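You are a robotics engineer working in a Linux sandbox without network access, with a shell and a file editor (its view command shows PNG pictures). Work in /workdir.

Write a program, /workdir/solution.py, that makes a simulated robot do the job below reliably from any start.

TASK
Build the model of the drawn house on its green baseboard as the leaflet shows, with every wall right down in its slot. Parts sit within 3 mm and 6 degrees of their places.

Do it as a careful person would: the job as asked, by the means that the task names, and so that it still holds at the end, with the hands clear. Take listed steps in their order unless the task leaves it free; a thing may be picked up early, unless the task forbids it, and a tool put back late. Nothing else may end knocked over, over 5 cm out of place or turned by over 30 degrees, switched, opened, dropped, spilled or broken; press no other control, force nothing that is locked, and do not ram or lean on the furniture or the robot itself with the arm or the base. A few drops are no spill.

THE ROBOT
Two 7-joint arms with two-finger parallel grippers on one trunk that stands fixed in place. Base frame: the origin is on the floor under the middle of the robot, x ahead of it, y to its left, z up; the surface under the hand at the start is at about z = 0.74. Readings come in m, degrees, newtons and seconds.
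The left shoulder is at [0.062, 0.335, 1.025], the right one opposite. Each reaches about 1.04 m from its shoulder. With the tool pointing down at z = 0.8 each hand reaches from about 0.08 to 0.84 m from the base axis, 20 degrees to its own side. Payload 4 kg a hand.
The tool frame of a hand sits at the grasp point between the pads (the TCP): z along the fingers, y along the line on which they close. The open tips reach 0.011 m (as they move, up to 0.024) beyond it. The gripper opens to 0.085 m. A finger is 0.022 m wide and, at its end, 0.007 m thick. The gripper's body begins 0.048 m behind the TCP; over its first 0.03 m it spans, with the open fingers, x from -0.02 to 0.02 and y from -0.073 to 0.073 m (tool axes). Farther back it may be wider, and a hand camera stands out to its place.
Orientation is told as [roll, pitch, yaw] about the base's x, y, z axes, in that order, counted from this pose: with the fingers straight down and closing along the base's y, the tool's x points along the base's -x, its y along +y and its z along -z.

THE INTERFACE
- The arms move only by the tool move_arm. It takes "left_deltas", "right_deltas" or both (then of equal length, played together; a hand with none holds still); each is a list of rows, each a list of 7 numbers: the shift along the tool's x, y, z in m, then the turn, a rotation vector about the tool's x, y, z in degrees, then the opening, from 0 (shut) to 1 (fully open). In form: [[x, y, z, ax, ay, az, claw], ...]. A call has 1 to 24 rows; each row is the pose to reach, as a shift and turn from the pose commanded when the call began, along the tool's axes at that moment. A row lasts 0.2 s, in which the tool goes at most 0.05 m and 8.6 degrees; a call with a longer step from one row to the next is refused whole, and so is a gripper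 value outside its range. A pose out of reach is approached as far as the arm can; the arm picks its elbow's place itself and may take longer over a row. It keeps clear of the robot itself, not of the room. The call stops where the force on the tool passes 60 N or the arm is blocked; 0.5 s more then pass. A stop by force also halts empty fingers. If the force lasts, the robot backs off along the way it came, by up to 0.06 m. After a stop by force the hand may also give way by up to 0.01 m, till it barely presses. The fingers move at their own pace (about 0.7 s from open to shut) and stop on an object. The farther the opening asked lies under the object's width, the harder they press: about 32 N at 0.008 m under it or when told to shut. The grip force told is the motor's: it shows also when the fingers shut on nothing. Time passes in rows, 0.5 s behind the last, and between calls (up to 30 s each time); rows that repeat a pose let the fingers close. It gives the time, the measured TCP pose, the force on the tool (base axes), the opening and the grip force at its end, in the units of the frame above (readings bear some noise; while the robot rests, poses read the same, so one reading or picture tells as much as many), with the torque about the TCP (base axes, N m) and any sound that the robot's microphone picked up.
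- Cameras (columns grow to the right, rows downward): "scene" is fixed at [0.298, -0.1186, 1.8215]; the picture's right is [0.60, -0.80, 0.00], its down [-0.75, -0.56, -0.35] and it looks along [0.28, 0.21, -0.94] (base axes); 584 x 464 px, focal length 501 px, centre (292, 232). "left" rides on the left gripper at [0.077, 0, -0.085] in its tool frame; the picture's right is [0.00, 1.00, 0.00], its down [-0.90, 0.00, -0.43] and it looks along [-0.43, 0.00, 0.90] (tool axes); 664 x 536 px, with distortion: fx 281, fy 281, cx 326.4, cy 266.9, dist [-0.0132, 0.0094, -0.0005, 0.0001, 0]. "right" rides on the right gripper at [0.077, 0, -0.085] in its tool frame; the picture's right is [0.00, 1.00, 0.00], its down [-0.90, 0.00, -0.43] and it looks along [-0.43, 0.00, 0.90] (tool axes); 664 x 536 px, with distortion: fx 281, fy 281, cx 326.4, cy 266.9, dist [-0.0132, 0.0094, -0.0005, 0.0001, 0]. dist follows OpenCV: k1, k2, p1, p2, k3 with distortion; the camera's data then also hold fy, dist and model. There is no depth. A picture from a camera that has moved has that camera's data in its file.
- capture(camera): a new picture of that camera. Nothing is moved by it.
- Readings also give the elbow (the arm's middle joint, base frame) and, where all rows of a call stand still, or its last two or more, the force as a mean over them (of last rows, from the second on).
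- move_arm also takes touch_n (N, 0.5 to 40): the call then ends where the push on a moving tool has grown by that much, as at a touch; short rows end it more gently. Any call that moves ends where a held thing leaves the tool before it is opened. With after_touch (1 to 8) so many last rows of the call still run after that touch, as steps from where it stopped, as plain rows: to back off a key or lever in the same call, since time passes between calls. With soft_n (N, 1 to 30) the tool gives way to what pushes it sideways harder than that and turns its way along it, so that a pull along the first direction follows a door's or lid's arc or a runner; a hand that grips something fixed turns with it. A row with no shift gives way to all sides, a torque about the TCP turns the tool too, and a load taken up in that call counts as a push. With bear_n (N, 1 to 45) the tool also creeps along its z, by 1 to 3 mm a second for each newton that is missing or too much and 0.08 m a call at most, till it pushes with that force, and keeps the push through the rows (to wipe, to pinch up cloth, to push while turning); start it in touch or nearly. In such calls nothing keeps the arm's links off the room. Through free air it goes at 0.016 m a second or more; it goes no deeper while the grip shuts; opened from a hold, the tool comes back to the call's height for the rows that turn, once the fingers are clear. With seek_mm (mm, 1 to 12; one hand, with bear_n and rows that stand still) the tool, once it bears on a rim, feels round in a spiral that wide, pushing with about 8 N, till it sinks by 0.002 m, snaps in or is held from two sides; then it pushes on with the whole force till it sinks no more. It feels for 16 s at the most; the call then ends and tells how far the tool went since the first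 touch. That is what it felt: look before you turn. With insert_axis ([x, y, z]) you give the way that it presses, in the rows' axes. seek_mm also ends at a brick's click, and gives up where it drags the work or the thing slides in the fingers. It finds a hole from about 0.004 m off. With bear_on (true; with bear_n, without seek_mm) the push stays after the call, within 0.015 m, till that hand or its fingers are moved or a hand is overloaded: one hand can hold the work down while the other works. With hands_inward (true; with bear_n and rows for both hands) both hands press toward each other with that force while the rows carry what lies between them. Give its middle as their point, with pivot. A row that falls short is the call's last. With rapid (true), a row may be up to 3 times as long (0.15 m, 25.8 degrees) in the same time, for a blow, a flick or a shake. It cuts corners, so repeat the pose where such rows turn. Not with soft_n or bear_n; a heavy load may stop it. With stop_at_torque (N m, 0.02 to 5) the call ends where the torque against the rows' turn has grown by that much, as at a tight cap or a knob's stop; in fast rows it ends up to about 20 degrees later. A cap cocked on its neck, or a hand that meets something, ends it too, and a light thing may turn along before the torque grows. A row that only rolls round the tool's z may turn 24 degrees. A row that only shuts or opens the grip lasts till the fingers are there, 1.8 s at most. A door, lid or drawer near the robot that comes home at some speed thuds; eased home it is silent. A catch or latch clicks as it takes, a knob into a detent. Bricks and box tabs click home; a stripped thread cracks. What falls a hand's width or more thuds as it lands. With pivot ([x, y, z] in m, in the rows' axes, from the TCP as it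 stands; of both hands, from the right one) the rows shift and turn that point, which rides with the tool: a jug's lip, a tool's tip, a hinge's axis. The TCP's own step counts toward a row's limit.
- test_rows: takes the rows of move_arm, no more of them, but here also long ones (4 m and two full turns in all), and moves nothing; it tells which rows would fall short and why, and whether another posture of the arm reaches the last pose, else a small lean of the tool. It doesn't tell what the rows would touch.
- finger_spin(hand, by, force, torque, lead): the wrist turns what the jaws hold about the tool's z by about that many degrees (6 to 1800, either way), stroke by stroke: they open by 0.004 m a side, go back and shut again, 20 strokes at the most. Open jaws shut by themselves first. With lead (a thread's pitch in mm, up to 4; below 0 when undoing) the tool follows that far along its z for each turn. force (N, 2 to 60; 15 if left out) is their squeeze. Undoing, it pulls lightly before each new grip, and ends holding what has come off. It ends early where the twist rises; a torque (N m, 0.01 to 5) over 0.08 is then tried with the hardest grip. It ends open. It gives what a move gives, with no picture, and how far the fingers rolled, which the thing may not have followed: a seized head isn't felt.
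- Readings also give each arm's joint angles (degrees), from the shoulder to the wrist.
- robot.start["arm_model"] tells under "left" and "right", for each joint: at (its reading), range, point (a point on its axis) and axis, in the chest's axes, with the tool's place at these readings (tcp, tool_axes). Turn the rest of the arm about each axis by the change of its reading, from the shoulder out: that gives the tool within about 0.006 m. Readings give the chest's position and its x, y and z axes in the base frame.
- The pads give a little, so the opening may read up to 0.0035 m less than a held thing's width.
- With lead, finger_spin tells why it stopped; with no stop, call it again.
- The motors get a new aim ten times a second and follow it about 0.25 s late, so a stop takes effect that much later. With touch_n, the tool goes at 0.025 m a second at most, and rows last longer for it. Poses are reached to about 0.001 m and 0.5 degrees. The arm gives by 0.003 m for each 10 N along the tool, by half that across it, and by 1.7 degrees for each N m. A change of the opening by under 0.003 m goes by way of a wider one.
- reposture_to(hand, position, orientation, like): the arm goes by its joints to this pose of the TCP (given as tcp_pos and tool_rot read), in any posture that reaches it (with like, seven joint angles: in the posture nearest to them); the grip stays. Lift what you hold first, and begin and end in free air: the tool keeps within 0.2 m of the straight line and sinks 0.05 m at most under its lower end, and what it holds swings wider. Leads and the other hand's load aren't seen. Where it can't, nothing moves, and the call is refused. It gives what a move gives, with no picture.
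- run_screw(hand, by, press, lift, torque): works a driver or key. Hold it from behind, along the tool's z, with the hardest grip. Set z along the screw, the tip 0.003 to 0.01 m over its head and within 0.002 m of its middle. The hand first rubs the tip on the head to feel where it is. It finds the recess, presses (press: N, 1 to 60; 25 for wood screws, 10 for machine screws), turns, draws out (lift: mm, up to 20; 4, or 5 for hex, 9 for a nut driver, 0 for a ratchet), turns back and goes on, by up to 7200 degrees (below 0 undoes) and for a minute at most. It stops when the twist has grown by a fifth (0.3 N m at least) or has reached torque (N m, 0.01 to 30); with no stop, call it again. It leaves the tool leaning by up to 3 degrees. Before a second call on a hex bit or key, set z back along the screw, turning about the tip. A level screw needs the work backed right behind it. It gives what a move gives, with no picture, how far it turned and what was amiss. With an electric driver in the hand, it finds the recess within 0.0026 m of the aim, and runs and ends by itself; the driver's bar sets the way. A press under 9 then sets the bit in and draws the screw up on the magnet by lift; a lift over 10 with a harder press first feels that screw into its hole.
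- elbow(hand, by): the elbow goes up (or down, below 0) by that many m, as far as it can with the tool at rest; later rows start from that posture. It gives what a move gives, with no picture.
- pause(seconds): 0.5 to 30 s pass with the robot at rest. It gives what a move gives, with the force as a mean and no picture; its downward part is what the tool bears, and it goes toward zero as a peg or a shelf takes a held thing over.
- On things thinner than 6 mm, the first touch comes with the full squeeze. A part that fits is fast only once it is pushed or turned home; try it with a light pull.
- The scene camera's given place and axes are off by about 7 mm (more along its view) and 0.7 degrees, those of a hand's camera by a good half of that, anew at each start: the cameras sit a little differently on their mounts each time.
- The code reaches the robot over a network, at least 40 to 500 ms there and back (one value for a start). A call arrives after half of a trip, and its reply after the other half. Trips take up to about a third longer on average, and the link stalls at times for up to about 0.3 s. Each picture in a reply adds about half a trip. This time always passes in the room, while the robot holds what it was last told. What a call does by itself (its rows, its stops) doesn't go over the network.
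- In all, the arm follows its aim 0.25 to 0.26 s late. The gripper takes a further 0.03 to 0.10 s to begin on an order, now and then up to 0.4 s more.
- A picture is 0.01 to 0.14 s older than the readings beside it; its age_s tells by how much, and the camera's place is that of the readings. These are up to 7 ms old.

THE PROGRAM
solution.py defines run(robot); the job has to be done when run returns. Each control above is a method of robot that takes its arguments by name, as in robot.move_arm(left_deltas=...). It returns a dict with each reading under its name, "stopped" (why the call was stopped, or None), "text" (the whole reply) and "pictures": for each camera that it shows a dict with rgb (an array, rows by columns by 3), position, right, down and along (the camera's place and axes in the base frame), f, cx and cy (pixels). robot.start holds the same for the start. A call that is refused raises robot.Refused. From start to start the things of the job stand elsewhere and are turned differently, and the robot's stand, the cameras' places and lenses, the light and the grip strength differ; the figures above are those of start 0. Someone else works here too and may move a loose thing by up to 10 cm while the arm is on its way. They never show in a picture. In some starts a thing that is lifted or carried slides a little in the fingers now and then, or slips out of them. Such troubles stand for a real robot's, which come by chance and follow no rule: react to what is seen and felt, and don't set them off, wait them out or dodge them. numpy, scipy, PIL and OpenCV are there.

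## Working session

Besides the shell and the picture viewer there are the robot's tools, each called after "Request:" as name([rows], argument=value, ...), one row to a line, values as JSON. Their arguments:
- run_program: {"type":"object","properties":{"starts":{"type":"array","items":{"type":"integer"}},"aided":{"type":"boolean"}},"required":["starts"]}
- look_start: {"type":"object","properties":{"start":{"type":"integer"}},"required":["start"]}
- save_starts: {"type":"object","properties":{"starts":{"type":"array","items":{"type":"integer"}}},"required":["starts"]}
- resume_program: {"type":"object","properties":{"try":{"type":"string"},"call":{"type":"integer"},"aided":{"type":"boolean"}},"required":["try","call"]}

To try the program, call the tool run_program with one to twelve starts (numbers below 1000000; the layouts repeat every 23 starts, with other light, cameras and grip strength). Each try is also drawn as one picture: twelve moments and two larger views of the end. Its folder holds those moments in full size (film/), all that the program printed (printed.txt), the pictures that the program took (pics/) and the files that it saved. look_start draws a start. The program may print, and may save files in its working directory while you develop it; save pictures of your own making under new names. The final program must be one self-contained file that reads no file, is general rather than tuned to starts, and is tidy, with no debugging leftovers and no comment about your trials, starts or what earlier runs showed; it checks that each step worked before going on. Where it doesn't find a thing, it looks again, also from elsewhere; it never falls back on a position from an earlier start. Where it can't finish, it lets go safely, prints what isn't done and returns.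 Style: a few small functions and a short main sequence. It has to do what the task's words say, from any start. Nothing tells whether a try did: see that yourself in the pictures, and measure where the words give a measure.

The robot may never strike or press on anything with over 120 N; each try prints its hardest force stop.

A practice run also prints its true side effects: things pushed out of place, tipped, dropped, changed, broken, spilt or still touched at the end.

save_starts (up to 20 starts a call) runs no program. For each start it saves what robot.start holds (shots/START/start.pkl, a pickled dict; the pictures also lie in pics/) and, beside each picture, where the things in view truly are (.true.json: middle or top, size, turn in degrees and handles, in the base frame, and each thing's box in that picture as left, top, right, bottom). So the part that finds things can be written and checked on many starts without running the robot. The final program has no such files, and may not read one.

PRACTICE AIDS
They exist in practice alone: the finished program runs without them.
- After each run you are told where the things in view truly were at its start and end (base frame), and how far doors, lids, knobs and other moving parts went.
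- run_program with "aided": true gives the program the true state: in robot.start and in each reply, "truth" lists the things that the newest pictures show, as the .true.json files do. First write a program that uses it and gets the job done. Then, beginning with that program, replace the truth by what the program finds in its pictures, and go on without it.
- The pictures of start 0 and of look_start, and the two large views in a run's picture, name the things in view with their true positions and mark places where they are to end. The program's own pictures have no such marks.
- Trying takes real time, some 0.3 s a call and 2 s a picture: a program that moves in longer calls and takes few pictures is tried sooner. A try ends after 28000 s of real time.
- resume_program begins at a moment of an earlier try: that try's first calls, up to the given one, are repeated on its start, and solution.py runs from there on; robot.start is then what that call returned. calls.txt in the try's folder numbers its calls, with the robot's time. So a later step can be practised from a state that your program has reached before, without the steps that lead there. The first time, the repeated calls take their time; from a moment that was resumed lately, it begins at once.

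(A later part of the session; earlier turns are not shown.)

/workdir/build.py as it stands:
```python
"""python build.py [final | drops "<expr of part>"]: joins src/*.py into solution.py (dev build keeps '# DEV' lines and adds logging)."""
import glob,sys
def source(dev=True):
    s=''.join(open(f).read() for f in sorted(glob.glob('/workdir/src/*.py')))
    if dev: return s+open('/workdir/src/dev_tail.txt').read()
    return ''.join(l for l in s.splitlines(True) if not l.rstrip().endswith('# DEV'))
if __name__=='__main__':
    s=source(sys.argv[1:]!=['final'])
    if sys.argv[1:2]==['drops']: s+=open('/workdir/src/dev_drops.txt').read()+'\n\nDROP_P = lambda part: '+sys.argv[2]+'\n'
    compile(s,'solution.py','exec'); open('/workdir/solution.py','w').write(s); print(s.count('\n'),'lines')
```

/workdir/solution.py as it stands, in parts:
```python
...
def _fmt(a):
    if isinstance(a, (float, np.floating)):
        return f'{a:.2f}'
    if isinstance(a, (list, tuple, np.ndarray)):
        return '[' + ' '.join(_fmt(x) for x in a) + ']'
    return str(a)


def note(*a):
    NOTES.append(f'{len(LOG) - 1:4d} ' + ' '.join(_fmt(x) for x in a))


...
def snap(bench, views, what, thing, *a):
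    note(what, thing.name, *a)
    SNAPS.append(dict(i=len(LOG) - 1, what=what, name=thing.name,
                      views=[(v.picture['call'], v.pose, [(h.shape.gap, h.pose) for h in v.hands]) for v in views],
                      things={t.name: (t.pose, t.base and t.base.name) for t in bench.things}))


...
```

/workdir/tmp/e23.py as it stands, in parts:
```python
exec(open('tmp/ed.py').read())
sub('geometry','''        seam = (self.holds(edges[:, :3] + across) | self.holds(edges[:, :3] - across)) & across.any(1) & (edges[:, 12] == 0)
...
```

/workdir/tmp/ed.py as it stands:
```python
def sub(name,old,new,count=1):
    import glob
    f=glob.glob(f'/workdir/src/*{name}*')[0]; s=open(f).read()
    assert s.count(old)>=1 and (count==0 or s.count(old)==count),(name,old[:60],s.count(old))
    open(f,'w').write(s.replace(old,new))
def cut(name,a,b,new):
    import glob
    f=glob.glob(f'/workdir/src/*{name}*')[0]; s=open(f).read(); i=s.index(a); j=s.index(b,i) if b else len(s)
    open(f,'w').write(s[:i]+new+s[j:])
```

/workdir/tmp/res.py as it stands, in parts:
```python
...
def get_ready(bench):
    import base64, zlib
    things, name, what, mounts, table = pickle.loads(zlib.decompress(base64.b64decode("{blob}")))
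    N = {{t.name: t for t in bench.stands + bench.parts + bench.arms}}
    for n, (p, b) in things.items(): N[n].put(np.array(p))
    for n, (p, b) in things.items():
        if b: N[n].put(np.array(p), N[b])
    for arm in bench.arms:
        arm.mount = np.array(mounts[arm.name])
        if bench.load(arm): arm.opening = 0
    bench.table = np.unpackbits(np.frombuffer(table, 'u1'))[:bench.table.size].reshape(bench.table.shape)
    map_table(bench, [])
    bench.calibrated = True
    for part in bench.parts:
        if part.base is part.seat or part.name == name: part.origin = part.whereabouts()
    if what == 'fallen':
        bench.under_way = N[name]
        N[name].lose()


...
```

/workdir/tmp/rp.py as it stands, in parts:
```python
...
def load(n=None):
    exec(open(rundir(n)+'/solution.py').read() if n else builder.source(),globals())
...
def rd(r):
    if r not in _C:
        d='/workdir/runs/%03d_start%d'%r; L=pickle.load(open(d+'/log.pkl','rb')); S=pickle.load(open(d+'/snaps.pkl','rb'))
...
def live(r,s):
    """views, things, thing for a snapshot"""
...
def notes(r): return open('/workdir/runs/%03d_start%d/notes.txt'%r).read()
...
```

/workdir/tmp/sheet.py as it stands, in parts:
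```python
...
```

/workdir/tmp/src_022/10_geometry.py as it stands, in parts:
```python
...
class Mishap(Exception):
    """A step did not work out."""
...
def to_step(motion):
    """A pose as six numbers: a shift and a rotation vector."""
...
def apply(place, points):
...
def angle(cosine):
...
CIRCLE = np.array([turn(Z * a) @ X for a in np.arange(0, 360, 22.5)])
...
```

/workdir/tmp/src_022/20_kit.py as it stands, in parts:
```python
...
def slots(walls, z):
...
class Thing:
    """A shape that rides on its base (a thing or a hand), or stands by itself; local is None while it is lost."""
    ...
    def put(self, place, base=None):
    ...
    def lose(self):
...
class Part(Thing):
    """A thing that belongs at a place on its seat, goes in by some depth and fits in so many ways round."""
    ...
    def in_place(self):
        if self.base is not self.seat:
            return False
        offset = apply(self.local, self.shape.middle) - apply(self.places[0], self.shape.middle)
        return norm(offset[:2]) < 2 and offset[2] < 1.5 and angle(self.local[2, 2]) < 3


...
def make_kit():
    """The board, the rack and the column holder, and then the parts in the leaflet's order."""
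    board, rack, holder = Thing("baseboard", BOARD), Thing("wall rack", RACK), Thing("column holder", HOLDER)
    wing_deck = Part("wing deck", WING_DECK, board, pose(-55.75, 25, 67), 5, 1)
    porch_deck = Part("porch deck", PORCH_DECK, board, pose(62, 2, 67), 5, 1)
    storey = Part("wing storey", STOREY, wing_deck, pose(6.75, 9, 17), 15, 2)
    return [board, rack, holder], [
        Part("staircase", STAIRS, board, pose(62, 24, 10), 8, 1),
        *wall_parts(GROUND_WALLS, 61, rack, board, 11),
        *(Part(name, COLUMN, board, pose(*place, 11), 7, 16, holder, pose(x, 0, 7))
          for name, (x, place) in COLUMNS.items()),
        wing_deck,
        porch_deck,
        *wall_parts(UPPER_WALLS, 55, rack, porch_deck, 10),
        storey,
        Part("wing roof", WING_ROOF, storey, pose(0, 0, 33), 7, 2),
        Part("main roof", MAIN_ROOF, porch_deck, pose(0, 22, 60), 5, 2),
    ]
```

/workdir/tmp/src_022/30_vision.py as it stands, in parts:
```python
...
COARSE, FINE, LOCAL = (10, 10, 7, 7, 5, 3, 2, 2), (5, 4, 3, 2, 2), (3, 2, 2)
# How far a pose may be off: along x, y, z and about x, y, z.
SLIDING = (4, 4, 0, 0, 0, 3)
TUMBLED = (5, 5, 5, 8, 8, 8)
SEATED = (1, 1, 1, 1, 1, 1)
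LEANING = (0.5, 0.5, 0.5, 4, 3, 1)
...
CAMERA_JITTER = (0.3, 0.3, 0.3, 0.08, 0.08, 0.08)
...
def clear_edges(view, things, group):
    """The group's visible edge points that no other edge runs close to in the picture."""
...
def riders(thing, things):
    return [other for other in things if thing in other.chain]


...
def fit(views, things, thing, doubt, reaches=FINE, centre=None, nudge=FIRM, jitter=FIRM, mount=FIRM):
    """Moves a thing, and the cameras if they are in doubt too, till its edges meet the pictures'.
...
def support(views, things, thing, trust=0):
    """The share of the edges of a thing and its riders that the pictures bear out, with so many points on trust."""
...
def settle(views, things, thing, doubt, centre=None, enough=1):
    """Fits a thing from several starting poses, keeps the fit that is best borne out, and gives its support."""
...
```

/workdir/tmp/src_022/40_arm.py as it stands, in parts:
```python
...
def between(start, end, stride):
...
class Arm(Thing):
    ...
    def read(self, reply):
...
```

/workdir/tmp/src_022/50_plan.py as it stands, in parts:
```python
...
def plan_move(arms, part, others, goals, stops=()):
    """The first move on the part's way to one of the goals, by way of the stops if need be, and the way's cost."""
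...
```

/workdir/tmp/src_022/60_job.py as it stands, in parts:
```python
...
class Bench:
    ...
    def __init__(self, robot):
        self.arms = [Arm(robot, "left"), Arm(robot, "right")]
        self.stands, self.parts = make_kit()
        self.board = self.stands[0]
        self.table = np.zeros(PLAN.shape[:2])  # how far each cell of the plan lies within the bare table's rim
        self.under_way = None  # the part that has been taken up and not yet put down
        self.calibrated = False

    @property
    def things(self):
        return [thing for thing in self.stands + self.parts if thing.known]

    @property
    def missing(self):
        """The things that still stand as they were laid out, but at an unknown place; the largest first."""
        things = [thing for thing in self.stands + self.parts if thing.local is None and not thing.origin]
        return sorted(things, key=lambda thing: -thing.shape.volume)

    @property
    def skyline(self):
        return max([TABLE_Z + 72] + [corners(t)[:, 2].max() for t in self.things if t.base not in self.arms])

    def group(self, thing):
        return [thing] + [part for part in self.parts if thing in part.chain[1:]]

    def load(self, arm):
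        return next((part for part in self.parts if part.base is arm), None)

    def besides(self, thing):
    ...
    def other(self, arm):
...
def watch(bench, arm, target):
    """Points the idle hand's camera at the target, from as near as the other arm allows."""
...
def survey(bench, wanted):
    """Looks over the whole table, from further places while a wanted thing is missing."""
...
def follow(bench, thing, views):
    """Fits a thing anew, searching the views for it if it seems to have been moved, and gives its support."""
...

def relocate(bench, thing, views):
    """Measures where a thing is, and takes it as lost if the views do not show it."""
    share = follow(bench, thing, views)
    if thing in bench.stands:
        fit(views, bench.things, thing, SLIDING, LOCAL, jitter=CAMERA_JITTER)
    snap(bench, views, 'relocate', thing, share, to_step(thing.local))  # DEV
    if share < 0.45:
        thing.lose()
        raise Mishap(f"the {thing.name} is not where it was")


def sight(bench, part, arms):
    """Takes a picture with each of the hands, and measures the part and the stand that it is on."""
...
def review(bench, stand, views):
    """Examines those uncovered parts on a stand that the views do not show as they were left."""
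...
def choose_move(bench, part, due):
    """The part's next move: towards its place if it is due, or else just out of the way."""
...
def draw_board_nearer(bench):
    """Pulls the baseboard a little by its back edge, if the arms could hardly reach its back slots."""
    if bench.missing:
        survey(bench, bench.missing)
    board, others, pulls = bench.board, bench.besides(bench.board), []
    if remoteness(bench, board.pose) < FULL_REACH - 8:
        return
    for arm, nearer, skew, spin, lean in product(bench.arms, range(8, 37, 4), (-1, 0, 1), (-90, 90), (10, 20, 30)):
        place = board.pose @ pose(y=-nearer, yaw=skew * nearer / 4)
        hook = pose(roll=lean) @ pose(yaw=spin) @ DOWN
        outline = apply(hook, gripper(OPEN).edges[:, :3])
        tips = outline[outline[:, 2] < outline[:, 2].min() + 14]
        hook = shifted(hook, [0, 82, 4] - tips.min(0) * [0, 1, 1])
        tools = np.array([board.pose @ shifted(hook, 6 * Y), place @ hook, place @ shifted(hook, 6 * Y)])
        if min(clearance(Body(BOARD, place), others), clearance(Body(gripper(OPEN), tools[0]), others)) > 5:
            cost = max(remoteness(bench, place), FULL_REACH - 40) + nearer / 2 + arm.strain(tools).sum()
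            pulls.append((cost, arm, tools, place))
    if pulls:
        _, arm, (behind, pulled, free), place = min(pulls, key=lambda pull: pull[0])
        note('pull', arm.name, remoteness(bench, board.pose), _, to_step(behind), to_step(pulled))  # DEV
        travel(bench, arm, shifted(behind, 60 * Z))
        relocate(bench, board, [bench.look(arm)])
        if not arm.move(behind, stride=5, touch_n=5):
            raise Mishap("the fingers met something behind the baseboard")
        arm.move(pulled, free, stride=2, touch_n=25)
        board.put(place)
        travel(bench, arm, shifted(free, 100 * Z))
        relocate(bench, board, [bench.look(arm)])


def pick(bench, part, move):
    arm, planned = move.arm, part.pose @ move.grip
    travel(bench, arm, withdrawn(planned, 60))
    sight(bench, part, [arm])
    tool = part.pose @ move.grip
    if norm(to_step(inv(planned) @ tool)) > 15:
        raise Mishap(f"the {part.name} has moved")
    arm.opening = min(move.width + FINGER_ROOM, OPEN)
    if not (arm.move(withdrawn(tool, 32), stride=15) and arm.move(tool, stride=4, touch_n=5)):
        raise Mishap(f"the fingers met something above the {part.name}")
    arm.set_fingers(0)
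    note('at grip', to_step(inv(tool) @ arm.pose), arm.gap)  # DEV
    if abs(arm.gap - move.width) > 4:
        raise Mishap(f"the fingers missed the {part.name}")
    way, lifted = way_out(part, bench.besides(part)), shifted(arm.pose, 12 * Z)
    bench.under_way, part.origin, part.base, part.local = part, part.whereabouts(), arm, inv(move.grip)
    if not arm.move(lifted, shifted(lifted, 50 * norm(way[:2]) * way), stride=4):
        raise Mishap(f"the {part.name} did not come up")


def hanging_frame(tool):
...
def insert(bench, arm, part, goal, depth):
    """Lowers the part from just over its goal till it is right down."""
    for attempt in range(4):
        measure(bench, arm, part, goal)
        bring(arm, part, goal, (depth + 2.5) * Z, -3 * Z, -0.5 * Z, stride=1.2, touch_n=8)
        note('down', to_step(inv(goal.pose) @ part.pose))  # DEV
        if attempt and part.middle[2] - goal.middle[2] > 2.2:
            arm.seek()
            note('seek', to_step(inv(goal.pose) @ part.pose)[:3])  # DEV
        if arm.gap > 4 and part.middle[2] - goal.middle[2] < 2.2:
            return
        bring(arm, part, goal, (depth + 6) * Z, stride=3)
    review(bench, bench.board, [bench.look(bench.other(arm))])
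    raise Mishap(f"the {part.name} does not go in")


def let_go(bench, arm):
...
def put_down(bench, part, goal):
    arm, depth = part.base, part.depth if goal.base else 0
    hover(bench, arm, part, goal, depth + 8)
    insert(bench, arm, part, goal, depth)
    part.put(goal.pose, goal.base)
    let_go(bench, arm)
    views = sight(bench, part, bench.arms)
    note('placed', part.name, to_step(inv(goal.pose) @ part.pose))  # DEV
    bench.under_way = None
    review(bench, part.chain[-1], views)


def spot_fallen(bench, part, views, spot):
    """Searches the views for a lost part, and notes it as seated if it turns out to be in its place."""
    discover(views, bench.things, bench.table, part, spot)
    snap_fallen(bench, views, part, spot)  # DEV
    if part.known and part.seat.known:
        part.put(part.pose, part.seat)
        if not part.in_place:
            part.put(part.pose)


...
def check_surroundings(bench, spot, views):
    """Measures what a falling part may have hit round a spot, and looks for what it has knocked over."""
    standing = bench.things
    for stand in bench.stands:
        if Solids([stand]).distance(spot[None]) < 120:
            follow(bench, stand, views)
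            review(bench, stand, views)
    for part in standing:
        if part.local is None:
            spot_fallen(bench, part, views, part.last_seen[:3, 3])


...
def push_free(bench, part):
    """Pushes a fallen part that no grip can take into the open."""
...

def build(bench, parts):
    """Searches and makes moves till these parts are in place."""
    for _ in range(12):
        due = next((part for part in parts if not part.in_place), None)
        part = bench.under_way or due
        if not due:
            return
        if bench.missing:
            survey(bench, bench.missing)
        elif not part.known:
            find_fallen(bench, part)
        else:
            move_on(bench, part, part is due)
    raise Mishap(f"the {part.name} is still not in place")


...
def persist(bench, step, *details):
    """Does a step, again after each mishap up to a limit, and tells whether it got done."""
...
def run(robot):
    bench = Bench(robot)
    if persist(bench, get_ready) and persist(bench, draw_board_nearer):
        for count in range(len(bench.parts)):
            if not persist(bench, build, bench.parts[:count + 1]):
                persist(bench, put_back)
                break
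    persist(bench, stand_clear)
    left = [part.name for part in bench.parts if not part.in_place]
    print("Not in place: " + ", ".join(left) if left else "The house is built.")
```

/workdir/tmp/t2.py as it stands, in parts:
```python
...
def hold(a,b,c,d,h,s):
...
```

View /workdir/tmp/a.png

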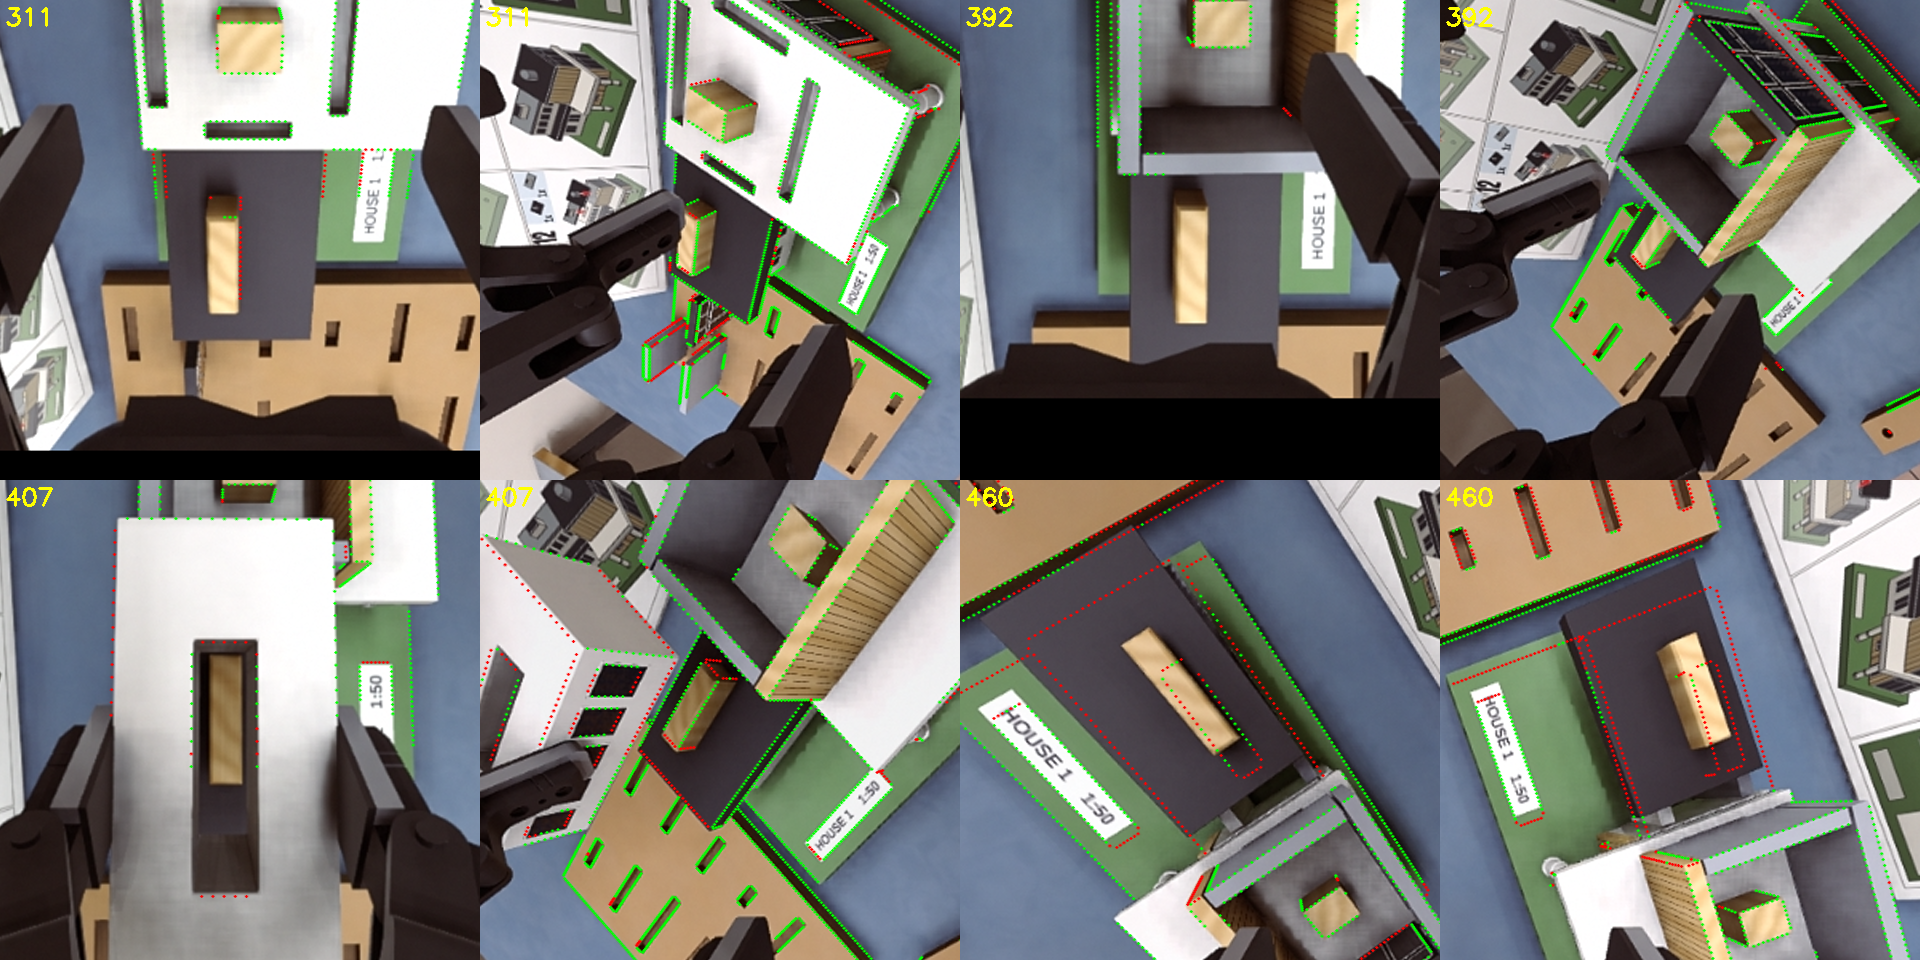

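```bash
cd /workdir && ls runs/022_start138 runs/022_start138/film && cat > tmp/hf.py <<'E'
exec(open('/workdir/tmp/rp.py').read()); load()
from multiprocessing import Pool
cv2.setNumThreads(1)
AFLOAT=('wing deck','porch deck','main roof')
def riders(thing,things): return [o for o in things if o is thing or o.base is thing and o.name not in AFLOAT]
def case(r):
    out=[]; state={}
    for S in rd(r)[1]:
        if not(S['what']=='relocate' and S['name']=='baseboard' and len(S['views'])==2 and S['things'].get('porch deck',(0,0))[1]=='baseboard'): continue
        views,things,t=live(r,S); N={x.name:x for x in things}
        held=[x.name for x in things if x.base and x.base.name in('left','right')]
        if held and not ALLS: continue
        b0=t.pose; s=settle(views,things,t,SLIDING,enough=.8); fit(views,things,t,SLIDING,LOCAL,jitter=CAMERA_JITTER)
        n=sum(len(clear_edges(v,things,riders(t,things)).points) for v in views)
        line=f"{S['i']}{'h' if held else ' '} b{s:.2f}/{n} {_fmt(to_step(inv(b0)@t.pose)[[0,1,5]])} at {_fmt(to_step(t.pose)[[0,1,5]])}"
        for nme in AFLOAT:
            d=N.get(nme)
            if d and d.base is d.seat:
                s=settle(views,things,d,(1,1,0,0,0,.7),enough=.8)
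                n=sum(len(clear_edges(v,things,riders(d,things)).points) for v in views)
                o=min((to_step(inv(p)@d.local) for p in d.places),key=lambda o:abs(o[5])); o[:3]=d.local[:3,3]-d.places[0][:3,3]
                line+=f" {nme[0]}{s:.2f}/{n}({o[0]:.1f},{o[1]:.1f},{o[5]:.1f}°)"
        out.append(line)
    return r,out
ALLS=len(sys.argv)>2
if __name__=='__main__':
    with Pool(2) as p:
        for r,out in p.imap(case,eval(sys.argv[1])): print('==',r); print('\n'.join(out),flush=True)
E
export OMP_NUM_THREADS=1 OPENBLAS_NUM_THREADS=1; timeout 250 python tmp/hf.py "[(22,138)]" all
```

```text
runs/022_start138:
calls.txt
film
film.png
log.pkl
notes.txt
pics
printed.txt
snaps.pkl
solution.py

runs/022_start138/film:
00_0s.png
01_50s.png
02_134s.png
03_196s.png
04_279s.png
05_404s.png
06_642s.png
07_895s.png
08_1119s.png
09_1321s.png
10_1632s.png
11_1878s.png
== (22, 138)
311  b0.91/514 [1.19 0.53 0.17] at [677.49 118.69 -90.74] w0.85/201(-0.7,0.3,0.2°) p0.95/749(-1.0,-1.0,0.2°)
321h b0.92/494 [0.88 0.59 0.36] at [677.60 118.47 -90.69] w0.94/314(-0.6,0.3,0.1°) p0.96/487(-1.0,-1.1,0.1°)
324h b0.91/444 [0.84 0.53 0.30] at [677.57 118.60 -90.74] w0.95/167(-0.2,0.4,0.2°) p0.94/457(-0.9,-1.0,0.0°)
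330  b0.90/401 [0.07 0.54 0.40] at [677.51 118.27 -90.75] w0.94/323(-0.5,0.3,0.1°) p0.93/756(-0.2,-1.2,-0.0°)
340h b0.84/201 [0.30 0.54 0.29] at [677.63 118.33 -90.83] w0.94/195(-0.9,0.1,0.2°) p0.89/810(-0.4,-1.1,0.1°)
343h b0.80/158 [0.66 0.23 0.28] at [677.37 117.99 -90.84] w0.93/99(-0.4,0.4,0.3°) p0.89/784(-0.9,-0.7,0.0°)
349  b0.91/308 [-0.30 -0.16 0.19] at [677.87 118.24 -90.86] w0.92/254(-0.6,0.2,0.2°) p0.90/944(-0.0,0.0,-0.6°)
362h b0.92/511 [0.11 -0.09 0.14] at [677.89 118.19 -90.78] w0.83/137(-0.2,-0.0,0.1°) p0.83/761(-0.4,-0.2,-0.5°)
365h b0.92/501 [0.10 -0.11 0.23] at [677.74 118.30 -90.85] w0.80/83(0.3,0.0,0.0°) p0.79/654(-0.4,-0.2,-0.6°)
371  b0.93/609 [-1.22 0.11 0.10] at [677.96 117.73 -90.78] w0.89/140(0.1,-0.2,0.1°) p0.84/877(1.0,-0.3,0.0°)
383h b0.84/341 [-1.21 0.12 0.14] at [677.56 118.11 -90.62] w0.93/93(0.1,-0.2,0.2°) p0.84/740(1.1,-0.4,-0.0°)
386h b0.86/279 [-1.08 0.08 0.20] at [677.58 117.75 -90.57] w0.91/93(0.1,-0.2,0.2°) p0.80/769(0.9,-0.4,-0.1°)
392  b0.77/368 [-1.57 0.10 0.18] at [677.64 118.47 -90.55] w0.92/93(-0.1,-0.1,0.1°) p0.76/843(0.9,-0.4,-0.1°)
407h b0.96/212 [-1.37 0.23 0.13] at [677.75 118.34 -90.63] w0.94/202(-0.3,-0.2,-0.0°) p0.92/729(1.2,-0.5,0.2°)
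410h b0.96/218 [-1.45 0.13 0.18] at [677.67 118.27 -90.65] w0.94/104(-0.1,0.2,0.1°) p0.88/714(1.1,-0.5,0.1°)
414h b0.96/217 [-1.39 0.10 0.22] at [677.77 118.31 -90.61] w0.94/103(-0.0,0.3,0.1°) p0.89/725(1.1,-0.4,0.0°)
419h b0.96/219 [-5.50 0.15 0.18] at [677.55 118.71 -90.69] w0.80/102(0.5,0.5,1.8°) p0.87/713(5.3,-0.6,0.1°)
424h b0.96/212 [-5.45 0.26 0.20] at [677.44 118.83 -90.66] w0.70/87(0.6,3.3,1.3°) p0.86/710(5.2,-0.7,0.1°)
434h b0.97/199 [-5.15 -0.03 0.26] at [677.50 118.40 -90.81] w0.92/174(-3.2,0.9,0.2°) p0.89/689(5.0,-0.6,0.2°)
437h b0.96/210 [-5.16 0.03 0.11] at [677.29 118.43 -90.84] w0.82/101(0.3,1.2,0.3°) p0.84/723(5.0,-0.5,0.2°)
441h b0.96/209 [-5.19 0.01 0.14] at [677.52 118.51 -90.84] w0.82/101(0.5,0.5,0.3°) p0.83/706(5.0,-0.5,0.2°)
446h b0.82/205 [-5.43 -0.32 -0.45] at [676.89 117.83 -91.35] w0.81/100(0.7,-1.7,1.1°) p0.75/683(5.2,0.5,0.8°)
451h b0.80/205 [-5.60 -0.53 -0.55] at [676.77 117.58 -91.56] w0.80/100(0.6,-1.4,1.0°) p0.80/696(5.4,0.9,0.8°)
460h b0.96/345 [-7.58 -0.03 0.10] at [677.41 118.88 -90.67] w0.95/408(-7.4,-4.2,2.5°) p0.60/619(-0.5,-0.2,-0.0°)
481  b0.96/368 [-7.49 0.12 0.15] at [677.44 118.53 -90.89] w0.89/413(-7.5,-4.3,2.6°) p0.42/415(-0.6,-0.6,-0.1°)
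491h b0.87/325 [-7.24 0.12 0.29] at [677.64 118.51 -90.70] p0.58/582(-1.0,-0.6,-0.1°)
494h b0.83/239 [-7.44 0.16 0.22] at [677.78 118.35 -90.76] p0.53/547(-0.8,-0.5,-0.2°)
500  b0.85/301 [-8.24 0.47 0.02] at [677.54 119.05 -90.69] w0.93/316(8.1,-0.7,0.1°) p0.59/600(0.0,-0.7,-0.1°)
511h b0.85/263 [-7.95 0.54 0.29] at [677.86 119.05 -90.60] w0.73/194(4.3,-0.9,-0.0°) p0.62/605(-0.0,-1.0,-0.2°)
514h b0.81/255 [-8.19 0.40 0.30] at [677.50 118.94 -90.63] w0.74/92(-0.2,-0.6,0.1°) p0.57/532(0.1,-0.9,-0.2°)
521  b0.81/325 [-6.15 -0.81 -0.47] at [676.91 117.63 -91.41] w0.93/486(6.1,0.1,0.7°) p0.78/594(5.8,1.1,0.6°)
537h b0.88/290 [-6.06 -0.48 -0.28] at [677.36 117.31 -91.23] w0.93/243(5.6,-0.1,0.4°) p0.83/571(5.8,0.5,0.4°)
540h b0.87/290 [-6.04 -0.45 -0.23] at [677.33 117.18 -91.19] w0.94/215(5.2,0.1,0.6°) p0.81/555(5.8,0.4,0.4°)
546  b0.79/337 [-6.00 -0.56 -0.20] at [677.33 117.24 -91.17] w0.92/219(4.4,0.2,0.2°) p0.82/617(5.9,0.5,0.3°)
551  b0.78/538 [-7.02 0.59 0.49] at [678.51 118.18 -90.58] w0.52/8(0.6,-0.1,0.2°) p0.84/951(6.9,-1.3,-0.4°)
566h b0.94/328 [-7.01 -0.02 0.20] at [677.86 118.54 -90.75] w0.80/227(0.1,0.1,-0.2°) p0.85/241(6.7,-0.2,-0.2°)
569h b0.94/331 [-6.92 -0.09 0.11] at [677.84 118.60 -90.75] w0.80/226(0.1,0.1,-0.2°) p0.75/193(6.5,0.0,0.0°)
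575  b0.90/329 [-6.55 -0.57 -0.27] at [678.20 118.78 -90.72] w0.79/226(0.3,0.2,-0.3°) p0.77/138(6.4,-0.2,-0.0°) m0.93/339(-0.6,1.4,-0.1°)
```

```bash
cd /workdir && export OMP_NUM_THREADS=1 OPENBLAS_NUM_THREADS=1; timeout 560 python tmp/hf.py "[(22,s) for s in (140,141,143,145,146,148,150)]+[(20,s) for s in (93,99,100,101,102,104,108,111)]" > tmp/hf.txt; python - <<'E'
import re
for blk in open('/workdir/tmp/hf.txt').read().split('==')[1:]:
    L=blk.strip().split('\n'); print(L[0],' '.join(re.search(r'p\S+?(\(.*?\))',l)[1] for l in L[1:]), 'W',re.search(r' w\S+?(\(.*?\))',L[-1])[1],'M',L[-1].split('/')[-1], 'b',min(re.search(r' b(\S+)/',l)[1] for l in L[1:]), min(int(re.search(r' b\S+/(\d+)',l)[1]) for l in L[1:]))
E
```

```text
(22, 140) (0.6,-0.0,-0.1°) (0.5,0.1,0.1°) (0.1,-0.0,0.3°) (0.5,0.6,0.0°) (0.2,0.7,0.5°) (0.5,0.6,0.5°) (0.4,0.6,0.4°) (0.4,0.9,0.7°) W (-0.6,1.1,0.5°) M 297(0.1,0.3,-0.7°) b 0.89 280
(22, 141) (0.2,0.1,0.2°) (-0.2,0.4,0.3°) (-0.6,-0.1,0.8°) (-0.3,-0.1,0.8°) (-0.7,-0.1,0.6°) (0.0,0.4,-0.0°) (0.0,0.5,0.0°) (-0.2,0.1,0.5°) W (0.0,-0.3,-0.1°) M 298(0.2,-0.3,-0.1°) b 0.81 307
(22, 143) (-0.1,1.7,0.2°) (-0.5,1.4,0.2°) (0.1,1.1,0.1°) (0.3,0.8,-0.0°) (-0.2,0.7,0.1°) (-0.4,0.8,0.1°) (-0.3,0.7,0.1°) (-0.6,0.8,0.3°) W (-0.1,-0.1,0.3°) M 329(0.9,-0.1,-0.2°) b 0.91 257
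(22, 145) (0.5,0.3,-0.0°) (-0.2,0.8,-0.2°) (0.2,0.4,-0.0°) (0.4,-0.1,0.4°) (0.4,-0.1,0.1°) (0.5,-0.2,-0.1°) (0.7,0.1,-0.1°) (0.4,-0.5,0.4°) W (0.9,0.0,0.0°) M 295(0.5,-0.3,-0.8°) b 0.79 220
(22, 146) (-1.0,0.0,0.1°) (-1.2,0.6,0.3°) (-0.8,-0.1,0.6°) (-0.7,0.6,0.0°) (-0.6,-0.2,0.2°) (-1.0,-0.0,-0.0°) (-0.4,0.1,-0.0°) (-0.6,-0.2,0.1°) W (-2.3,0.6,-0.3°) M 304(-0.3,-0.3,0.1°) b 0.86 266
(22, 148) (-0.3,0.3,0.2°) (-0.7,0.1,0.3°) (-0.3,0.3,0.1°) (-0.4,0.1,0.0°) (-0.1,-0.2,-0.1°) (-0.2,0.1,0.1°) (-0.3,-0.1,-0.1°) (-0.0,0.1,-0.1°) W (-0.2,0.3,-0.0°) M 299(-0.4,-0.1,-0.2°) b 0.90 242
(22, 150) (1.4,0.4,0.1°) (0.9,0.3,0.0°) (1.1,0.2,0.0°) (0.7,0.0,0.0°) (0.8,0.2,0.1°) (0.8,0.2,-0.0°) (0.8,0.2,-0.0°) (0.8,0.5,0.1°) W (0.5,-0.0,0.2°) M 301(0.1,-0.5,0.2°) b 0.77 239
(20, 93) (-0.4,0.4,-0.1°) (-0.3,0.1,-0.3°) (-0.2,0.3,-0.2°) (-0.6,0.2,-0.3°) (-0.5,0.3,-0.3°) (-0.6,0.6,-0.1°) (-0.2,0.4,-0.4°) (-0.4,0.5,-0.2°) W (-0.3,0.4,-0.1°) M 369(0.1,-0.5,0.1°) b 0.83 267
(20, 99) (0.5,0.2,-0.2°) (-0.1,1.5,-0.2°) (-0.1,-0.1,-0.1°) (0.5,0.3,0.1°) (0.6,0.9,0.5°) (0.7,0.5,0.6°) (1.0,0.6,0.4°) (0.7,0.2,0.8°) W (-0.7,0.5,0.5°) M 305(-0.4,1.0,-0.9°) b 0.80 221
(20, 100) (-0.4,-0.4,-0.1°) (-0.2,-0.6,0.0°) (-0.3,-0.7,0.0°) (-0.2,0.4,-0.0°) (-0.1,-0.5,0.1°) (-0.1,-0.3,0.1°) (-0.0,-0.1,0.2°) (-0.4,-0.6,0.2°) W (0.4,-0.1,-0.3°) M 346(0.8,0.4,-0.4°) b 0.94 320
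(20, 101) (-0.3,0.1,0.1°) (-0.2,0.1,0.2°) (-0.2,0.1,-0.0°) (-0.0,-0.1,0.1°) (-0.0,0.6,-0.1°) (0.0,0.9,0.1°) (0.1,0.8,0.1°) (0.2,0.7,0.1°) W (0.0,0.8,0.1°) M 307(-0.3,-0.4,0.3°) b 0.90 230
(20, 102) (0.3,-0.5,-0.0°) (0.4,-0.1,0.3°) (0.3,0.1,0.0°) (-0.1,0.7,0.2°) (-0.2,0.0,0.2°) (-0.0,0.2,0.4°) (0.0,0.3,0.3°) (-0.1,0.3,0.4°) W (-0.6,0.2,-0.1°) M 306(-0.4,0.2,-0.2°) b 0.79 287
(20, 104) (0.3,-0.2,0.0°) (-0.5,0.2,0.3°) (-0.5,-0.3,0.3°) (-0.3,-0.4,-0.1°) (-0.5,0.2,0.2°) (-0.6,0.3,0.0°) (-0.7,0.1,0.2°) (-0.1,-0.3,0.6°) W (-0.0,0.5,0.3°) M 307(0.3,0.4,-0.4°) b 0.79 222
(20, 108) (-0.1,0.3,0.4°) (0.4,0.9,0.5°) (0.8,-0.2,0.4°) (1.0,-0.2,0.4°) (0.9,-0.4,0.3°) (0.6,-0.1,0.4°) (1.4,-0.1,0.3°) (1.6,-0.2,0.4°) W (1.6,0.1,-0.3°) M 330(-0.5,0.8,-0.1°) b 0.74 276
(20, 111) (-0.7,-0.3,0.0°) (-0.5,-0.0,0.3°) (0.4,-0.5,0.3°) (0.0,-0.2,0.3°) (0.2,-0.1,0.0°) (0.4,-0.2,0.0°) (0.3,-0.1,0.1°) (0.8,-0.3,0.0°) W (1.1,1.5,0.5°) M 286(-0.9,0.8,0.1°) b 0.89 186
```

```bash
cd /workdir && python - <<'E'
import glob,re,collections,numpy as np
n=0; E=[]
for d in sorted(glob.glob('runs/01[2-9]_*')+glob.glob('runs/02*')):
    try: L=open(d+'/notes.txt').read().split('\n')
    except: continue
    seq=[];name=None
    for l in L+[' 0 plan end left w']:
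        w=l.split()
        if len(w)<2: continue
        if w[1]=='plan':
            if len(seq)>1: print(d[5:],name,' '.join(seq))
            n+=bool(seq); seq=[]; name=w[0]+' '+re.search(r'plan (.*) (left|right) w',l)[1]
        if w[1] in('down','seek'):
            v=[float(x) for x in re.search(r'\[(.*?)\]',l)[1].split()]; seq.append(f'{w[1][0]}({v[0]:.1f},{v[1]:.1f},{v[2]:.1f})')
            if len(seq)==1: E.append(v[:2])
print(n,np.std(E,0),np.percentile(np.abs(E).max(1),[50,90,99]))
E
```

```text
012_start25 162 wing end wall d(-0.8,-1.8,7.2) d(-0.3,-0.4,0.2)
012_start25 207 wing back wall d(0.5,0.3,4.6) d(-0.0,0.6,-0.0)
012_start25 251 right column d(0.4,-0.2,7.1) d(0.7,-1.2,5.2) s(2.2,-4.5,-3.6)
012_start26 391 long upper wall d(1.2,0.5,4.7) d(-1.1,0.7,0.1)
012_start30 230 left column d(-0.7,1.5,7.4) d(2.0,-0.5,-1.0)
012_start30 254 right column d(-0.1,-1.4,7.3) d(1.0,0.5,-1.5)
012_start32 103 arched door wall d(0.4,0.8,3.9) d(0.3,0.1,-0.4)
012_start32 356 short upper wall d(-1.0,-1.5,6.8) d(0.9,0.2,-0.2)
012_start33 182 wing end wall d(-0.3,-0.2,4.4) d(-0.1,0.3,-0.2)
012_start33 332 wing deck d(-0.5,2.7,3.1) d(-1.6,2.2,2.4) s(-5.5,1.4,2.5) d(-0.3,0.1,0.4)
012_start39 229 wing back wall d(0.1,0.3,5.5) d(-0.2,0.7,0.5)
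013_start48 465 left column d(-1.7,1.3,5.9) d(-0.2,-0.5,-0.4)
013_start49 145 short plain wall d(0.6,-0.9,5.8) d(0.1,-0.1,0.6)
013_start59 186 tall glazed wall d(-0.2,-1.4,6.5) d(-0.8,-0.8,0.6)
016_start70 121 tall glazed wall d(1.2,-0.0,5.2) d(0.8,-0.1,5.7) s(1.6,-1.3,-0.3)
016_start72 327 wing back wall d(-1.0,0.2,3.4) d(-0.4,0.5,-0.6)
016_start73 287 left column d(0.8,1.9,2.3) d(0.9,2.7,1.9)
016_start75 429 left column d(0.0,-1.4,8.3) d(-0.8,-0.1,8.3) s(-1.7,-5.2,3.1) d(0.2,-1.4,5.1) s(4.4,2.4,-4.4)
019_start81 128 arched door wall d(-0.3,-0.4,4.6) d(-0.2,-0.5,5.0) s(-0.8,1.8,-0.8)
019_start81 212 arched window wall d(-0.3,0.7,17.3) d(-0.1,0.1,17.4) s(-1.1,-0.6,15.5) d(5.3,0.2,17.2) s(4.7,1.3,15.7) d(4.0,0.4,18.6) s(3.6,-0.5,16.7) d(-0.2,1.2,17.4) d(-0.3,1.2,13.1) s(2.6,-1.0,12.4) d(2.5,-1.3,13.1) s(-0.1,-2.3,12.2) d(-1.8,0.1,13.0) s(-4.0,-0.6,11.9) d(-1.0,0.0,9.8) d(0.9,0.2,9.6) s(3.4,-0.6,8.5) d(-0.0,-0.9,0.4)
019_start86 428 wing window wall d(-0.5,0.0,5.5) d(0.1,0.2,0.1)
019_start86 526 left column d(1.1,0.7,8.5) d(-0.1,-0.1,8.2) s(0.5,-0.1,4.7) d(-0.0,0.4,5.6) s(0.3,2.9,-1.7)
019_start87 378 right column d(0.6,0.0,8.7) d(-0.8,-1.6,8.5) s(2.3,-2.0,-4.5)
019_start88 50 staircase d(-0.2,0.1,6.4) d(-1.6,1.5,7.0) s(1.8,-2.0,0.1)
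019_start89 144 arched window wall d(-1.7,0.5,7.0) d(-0.4,0.2,0.9)
019_start89 423 left column d(-0.3,-0.2,5.1) d(-0.3,-0.1,0.1)
019_start89 446 right column d(0.8,1.2,5.6) d(-0.1,0.3,-1.3)
019_start90 284 wing back wall d(0.3,-0.7,5.1) d(-0.0,0.1,0.3)
019_start90 339 left column d(-0.9,-0.8,5.6) d(-0.6,0.5,-0.0)
019_start91 170 long plain wall d(-0.1,0.6,5.4) d(0.3,0.3,5.5) s(-0.2,-0.2,-0.2)
019_start91 388 right column d(-0.1,-0.3,4.7) d(0.2,0.0,-1.1)
020_start102 182 wing end wall d(0.6,0.2,4.6) d(-0.1,0.1,0.1)
020_start102 266 left column d(-0.7,0.0,2.4) d(-0.7,0.3,2.0)
020_start102 477 long upper wall d(-0.5,0.8,6.7) d(0.3,-0.4,0.2)
020_start104 171 long plain wall d(1.6,-0.5,6.4) d(0.5,0.6,0.5)
020_start108 257 left column d(0.1,-0.8,2.2) d(0.7,-0.5,7.3) s(-0.6,-5.9,0.1)
020_start111 250 right column d(0.3,0.2,4.6) d(0.0,0.6,0.8)
020_start111 494 wing storey d(0.7,0.8,15.7) d(0.1,-0.3,0.2)
020_start99 238 wing back wall d(-0.1,0.4,5.1) d(-0.2,-0.0,-0.0)
021_start114 838 low glazed wall d(0.0,-0.8,7.1) d(-0.9,0.4,7.3) s(-3.8,-0.5,7.2) d(0.4,-0.2,0.7)
021_start115 154 short plain wall d(0.8,0.6,6.3) d(-0.8,0.0,5.9) s(0.1,-0.1,0.2)
021_start115 228 arched window wall d(1.1,0.4,7.7) d(-0.3,0.1,5.0) s(-0.9,0.0,-0.2)
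021_start117 227 wing end wall d(0.2,-0.5,5.0) d(0.2,-0.1,-0.0)
021_start128 50 staircase d(0.9,0.8,6.7) d(1.0,-0.2,0.6)
021_start129 43 staircase d(-0.4,0.4,6.7) d(0.3,0.2,0.2)
021_start129 168 arched door wall d(0.9,-1.4,6.3) d(0.1,-0.1,0.3)
021_start129 256 wing window wall d(-0.1,-0.1,5.5) d(0.3,0.2,0.6)
021_start129 280 wing back wall d(-0.5,-0.7,5.4) d(0.3,0.2,0.6)
021_start133 139 short plain wall d(1.1,-0.1,6.6) d(0.3,0.7,-0.4)
022_start138 396 wing storey d(2.3,0.5,15.1) d(0.0,1.2,15.0) s(-2.3,-0.6,14.8) d(-1.1,-0.6,15.6) s(-4.2,-0.3,15.8) d(0.6,1.2,15.9) s(0.5,2.5,15.0)
022_start138 430 wing storey d(-0.6,-1.1,16.0) d(0.6,1.6,15.6) s(2.2,3.0,14.6) d(1.4,0.8,16.0) s(-0.4,-1.3,15.3) d(0.6,2.1,15.9) s(1.8,-1.7,15.9)
022_start140 103 arched door wall d(0.9,-1.1,6.6) d(0.3,-0.3,-0.1)
022_start140 390 long upper wall d(1.0,-1.4,6.1) d(0.1,-0.5,-0.1)
022_start141 234 wing back wall d(0.4,-0.5,5.8) d(-0.1,-0.6,-0.6)
022_start143 182 wing end wall d(0.6,-0.6,5.5) d(-0.0,-0.1,0.5)
022_start150 272 right column d(0.3,1.7,2.6) d(-0.5,0.4,0.4)
1121 [0.57757624 0.57220549] [0.55  1.14  1.848]
```

```bash
cd /workdir && cat > tmp/e24.py <<'E'
exec(open('tmp/ed.py').read())
sub('kit','''    @property
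    def middle(self):
''','''    @property
    def ideal(self):
        return self.pose

    @property
    def middle(self):
''')
sub('kit','''    @property
    def in_place(self):
''','''    @property
    def ideal(self):
        """Where it belongs as measured from the baseboard, the nearest way round."""
        return min(self.seat.ideal @ self.places, key=lambda place: norm(place - self.pose))

    @property
    def astray(self):
        """How far sideways it is from there, counting its turn too."""
        return norm(apply(self.ideal - self.pose, 50 * CIRCLE)[:, :2], axis=1).max()

    @property
    def in_place(self):
''')
sub('kit','''        return norm(offset[:2]) < 2 and offset[2] < 1.5 and angle(self.local[2, 2]) < 3
''','''        return norm(offset[:2]) < 2.5 and offset[2] < 1.5 and angle(self.local[2, 2]) < 3


class Deck(Part):
    """A part that lies on top of walls, and can shift as they lean in their slots."""
''')
sub('kit','Part("wing deck"','Deck("wing deck"')
sub('kit','Part("porch deck"','Deck("porch deck"')
sub('kit','Part("main roof"','Deck("main roof"')
sub('vision','''SLIDING = (4, 4, 0, 0, 0, 3)
''','''SLIDING = (4, 4, 0, 0, 0, 3)
SHIFTING = (2.5, 2.5, 0, 0, 0, 1)
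''')
sub('vision','''    return [other for other in things if thing in other.chain]
''','''    """The thing and all that stands firmly on it."""
    standing = [other for other in things if other.base is thing and not isinstance(other, Deck)]
    return [thing] + [rider for other in standing for rider in riders(other, things)]
''')
sub('job','''    def load(self, arm):
''','''    def decks(self, thing):
        return [part for part in self.group(thing)[1:] if isinstance(part, Deck)]

    def load(self, arm):
''')
sub('job','''def relocate(bench, thing, views):
    """Measures where a thing is, and takes it as lost if the views do not show it."""
    share = follow(bench, thing, views)
    if thing in bench.stands:
        fit(views, bench.things, thing, SLIDING, LOCAL, jitter=CAMERA_JITTER)
    snap(bench, views, 'relocate', thing, share, to_step(thing.local))  # DEV
    if share < 0.45:
        thing.lose()
        raise Mishap(f"the {thing.name} is not where it was")
''','''def follow_decks(bench, stand, views):
    """Fits those decks on a stand anew that the views show well."""
    for deck in bench.decks(stand):
        before = deck.local
        if settle(views, bench.things, deck, SHIFTING, enough=0.8) < 0.7:
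            deck.local = before
    bench.decks(stand) and note('decks', *[x for d in bench.decks(stand) for x in (d.name[0], support(views, bench.things, d), to_step(inv(d.ideal) @ d.pose)[[0, 1, 5]])])  # DEV


def relocate(bench, thing, views):
    """Measures where a thing is, and takes it as lost if the views do not show it."""
    share = follow(bench, thing, views)
    snap(bench, views, 'relocate', thing, share, to_step(thing.local))  # DEV
    if share < 0.45:
        thing.lose()
        raise Mishap(f"the {thing.name} is not where it was")
    if thing in bench.stands:
        fit(views, bench.things, thing, SLIDING, LOCAL, jitter=CAMERA_JITTER)
        follow_decks(bench, thing, views)
''')
sub('job','''            follow(bench, stand, views)
''','''            follow(bench, stand, views)
            follow_decks(bench, stand, views)
''')
sub('job','def pick(bench, part, move):\n','def take_hold(bench, part, move):\n')
sub('job','''        raise Mishap(f"the fingers missed the {part.name}")
    way, lifted =''','''        raise Mishap(f"the fingers missed the {part.name}")


def pick(bench, part, move):
    take_hold(bench, part, move)
    arm = move.arm
    way, lifted =''')
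sub('job','''    """Lowers the part from just over its goal till it is right down."""
''','''    """Lowers the part from just over its goal till it is right down, feeling for the hole where nothing can shift."""
    firm = not any(isinstance(thing, Deck) for thing in [part, *goal.chain])
''')
sub('job','if attempt and part.middle','if attempt and firm and part.middle')
sub('job','''def spot_fallen(''','''def straighten(bench, deck):
    """Slides a shifted deck back to its place, holding it or a part that stands on it, if one can be reached."""
    holds = [(*plan_move(bench.arms, part, bench.besides(part), [part.pose]), part)
             for part in riders(deck, bench.things) if len(bench.group(part)) == 1]
    if not any(move for move, _, _ in holds):
        return
    move, _, part = min(holds, key=lambda hold: hold[1])
    note('STRAIGHTEN', deck.name, deck.astray, 'by', part.name, move.arm.name, move.width, _)  # DEV
    arm = move.arm
    take_hold(bench, part, move)
    watch(bench, bench.other(arm), deck.middle)
    for _ in range(6):
        sight(bench, bench.board, bench.arms)
        if deck.astray < 1:
            break
        arm.move(between(arm.pose, deck.ideal @ inv(deck.pose) @ arm.pose, 3)[0], stride=1, touch_n=6)
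    let_go(bench, arm)
    review(bench, bench.board, sight(bench, part, bench.arms))


def spot_fallen(''')
sub('job','''        bench.under_way = None
        return
    move = choose_move''','''        bench.under_way = None
        return
    if len(bench.group(part)) > 1 and part.base is part.seat:
        return straighten(bench, part)
    move = choose_move''')
sub('job','''def build(bench, parts):
''','''def true_up(bench):
    """Straightens the decks that have begun to shift."""
    for deck in reversed(bench.decks(bench.board)):
        if deck in bench.decks(bench.board) and deck.astray > 1.8:
            straighten(bench, deck)


def build(bench, parts):
''')
sub('job','''        if not due:
            return
        if bench.missing:
            survey(bench, bench.missing)
        elif not part.known:''','''        if bench.missing:
            survey(bench, bench.missing)
        elif not due:
            return true_up(bench)
        elif not part.known:''')
E
python tmp/e24.py && python build.py && sed -n '/^def move_on/,/^def persist/p' src/60_job.py
```

```text
1729 lines
def move_on(bench, part, due):
    """Makes one move with a part."""
    if not part.origin or part.base is part.seat:
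        examine(bench, part)
    if not part.known:
        raise Mishap(f"the {part.name} is not where it was")
    if part.in_place:
        bench.under_way = None
        return
    if len(bench.group(part)) > 1 and part.base is part.seat:
        return straighten(bench, part)
    move = choose_move(bench, part, due)
    if not move:
        if part.base:
            raise Mishap(f"no grip would take the {part.name} to its place")
        return push_free(bench, part)
    goal = Thing("goal", part.shape)
    goal.put(move.place, part.seat if due and move.final else None)
    if part.base is not move.arm:
        pick(bench, part, move)
    put_down(bench, part, goal)


def true_up(bench):
    """Straightens the decks that have begun to shift."""
    for deck in reversed(bench.decks(bench.board)):
        if deck in bench.decks(bench.board) and deck.astray > 1.8:
            straighten(bench, deck)


def build(bench, parts):
    """Searches and makes moves till these parts are in place."""
    for _ in range(12):
        due = next((part for part in parts if not part.in_place), None)
        part = bench.under_way or due
        if bench.missing:
            survey(bench, bench.missing)
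        elif not due:
            return true_up(bench)
        elif not part.known:
            find_fallen(bench, part)
        else:
            move_on(bench, part, part is due)
    raise Mishap(f"the {part.name} is still not in place")


def back_off(bench):
    """Lifts both hands clear after a mishap, and notes what they have dropped or may have nudged."""
    if bench.under_way and bench.under_way.known and not bench.under_way.base:
        bench.under_way.lose()
    for arm in bench.arms:
        if bench.load(arm) and arm.gap < 4:
            bench.load(arm).lose()
        if not bench.load(arm) and arm.opening < OPEN:
            let_go(bench, arm)
        arm.move(overhead(bench, arm, arm.pose), stride=10)
        if arm.bend < 0:
            arm.move(shifted(arm.pose, 80 * Z))
            arm.raise_elbow()


def persist(bench, step, *details):
```

```bash
cd /workdir && cat > tmp/e25.py <<'E'
exec(open('tmp/ed.py').read())
sub('job','if deck in bench.decks(bench.board) and deck.astray','if deck.known and deck.astray')
sub('job','raise Mishap(f"the {part.name} is still not in place")','raise Mishap("the parts are still not in place")')
sub('job','''    if len(bench.group(part)) > 1 and part.base is part.seat:
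        return straighten(bench, part)
    move = choose_move(bench, part, due)
    if not move:
        if part.base:
            raise Mishap(f"no grip would take the {part.name} to its place")
        return push_free(bench, part)
    goal = Thing("goal", part.shape)
    goal.put(move.place, part.seat if due and move.final else None)
    if part.base is not move.arm:
        pick(bench, part, move)
    put_down(bench, part, goal)
''','''    elif part.base is part.seat and len(bench.group(part)) > 1:
        if not straighten(bench, part):
            raise Mishap(f"cannot get at the {part.name}")
    elif move := choose_move(bench, part, due):
        goal = Thing("goal", part.shape)
        goal.put(move.place, part.seat if due and move.final else None)
        if part.base is not move.arm:
            pick(bench, part, move)
        put_down(bench, part, goal)
    elif part.base:
        raise Mishap(f"no grip would take the {part.name} to its place")
    else:
        push_free(bench, part)
''')
sub('job','''        bench.under_way = None
        return
    elif''','''        bench.under_way = None
    elif''')
sub('job','''    """Slides a shifted deck back to its place, holding it or a part that stands on it, if one can be reached."""''','''    """Slides a shifted deck back, holding it or a part that stands on it; tells whether there was a hold."""''')
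sub('job','''    if not any(move for move, _, _ in holds):
        return
''','''    if not any(move for move, _, _ in holds):
        return False
''')
sub('job','''    review(bench, bench.board, sight(bench, part, bench.arms))
''','''    review(bench, bench.board, sight(bench, part, bench.arms))
    return True
''')
sub('job','''        for count in range(len(bench.parts)):
            if not persist(bench, build, bench.parts[:count + 1]):
                persist(bench, put_back)
                break
''','''        stages = [bench.parts[:count + 1] for count in range(len(bench.parts))]
        if not all(persist(bench, build, parts) for parts in stages + [bench.parts]):
            persist(bench, put_back)
''')
E
python tmp/e25.py && python build.py && ALL=1 python tmp/res.py 22 138 451 && sed -n 448,462p runs/022_start138/calls.txt | cut -c1-120
```

```text
1729 lines
448 1358.0 s move_arm
449 1359.4 s move_arm
450 1359.8 s capture
451 1360.7 s capture
452 1378.1 s move_arm
453 1395.6 s move_arm
454 1396.9 s move_arm
455 1397.4 s capture
456 1402.8 s move_arm
457 1407.3 s move_arm
458 1407.8 s capture
459 1410.4 s move_arm
460 1410.9 s capture
461 1429.3 s move_arm
462 1430.4 s move_arm
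```

```bash
cd /workdir && sed -i 's/        if bench.load(arm): arm.opening = 0/        if bench.load(arm): arm.opening, bench.under_way = 0, bench.load(arm)/' tmp/res.py && ALL=1 python tmp/res.py 22 138 451
```

```text
(no output)
```

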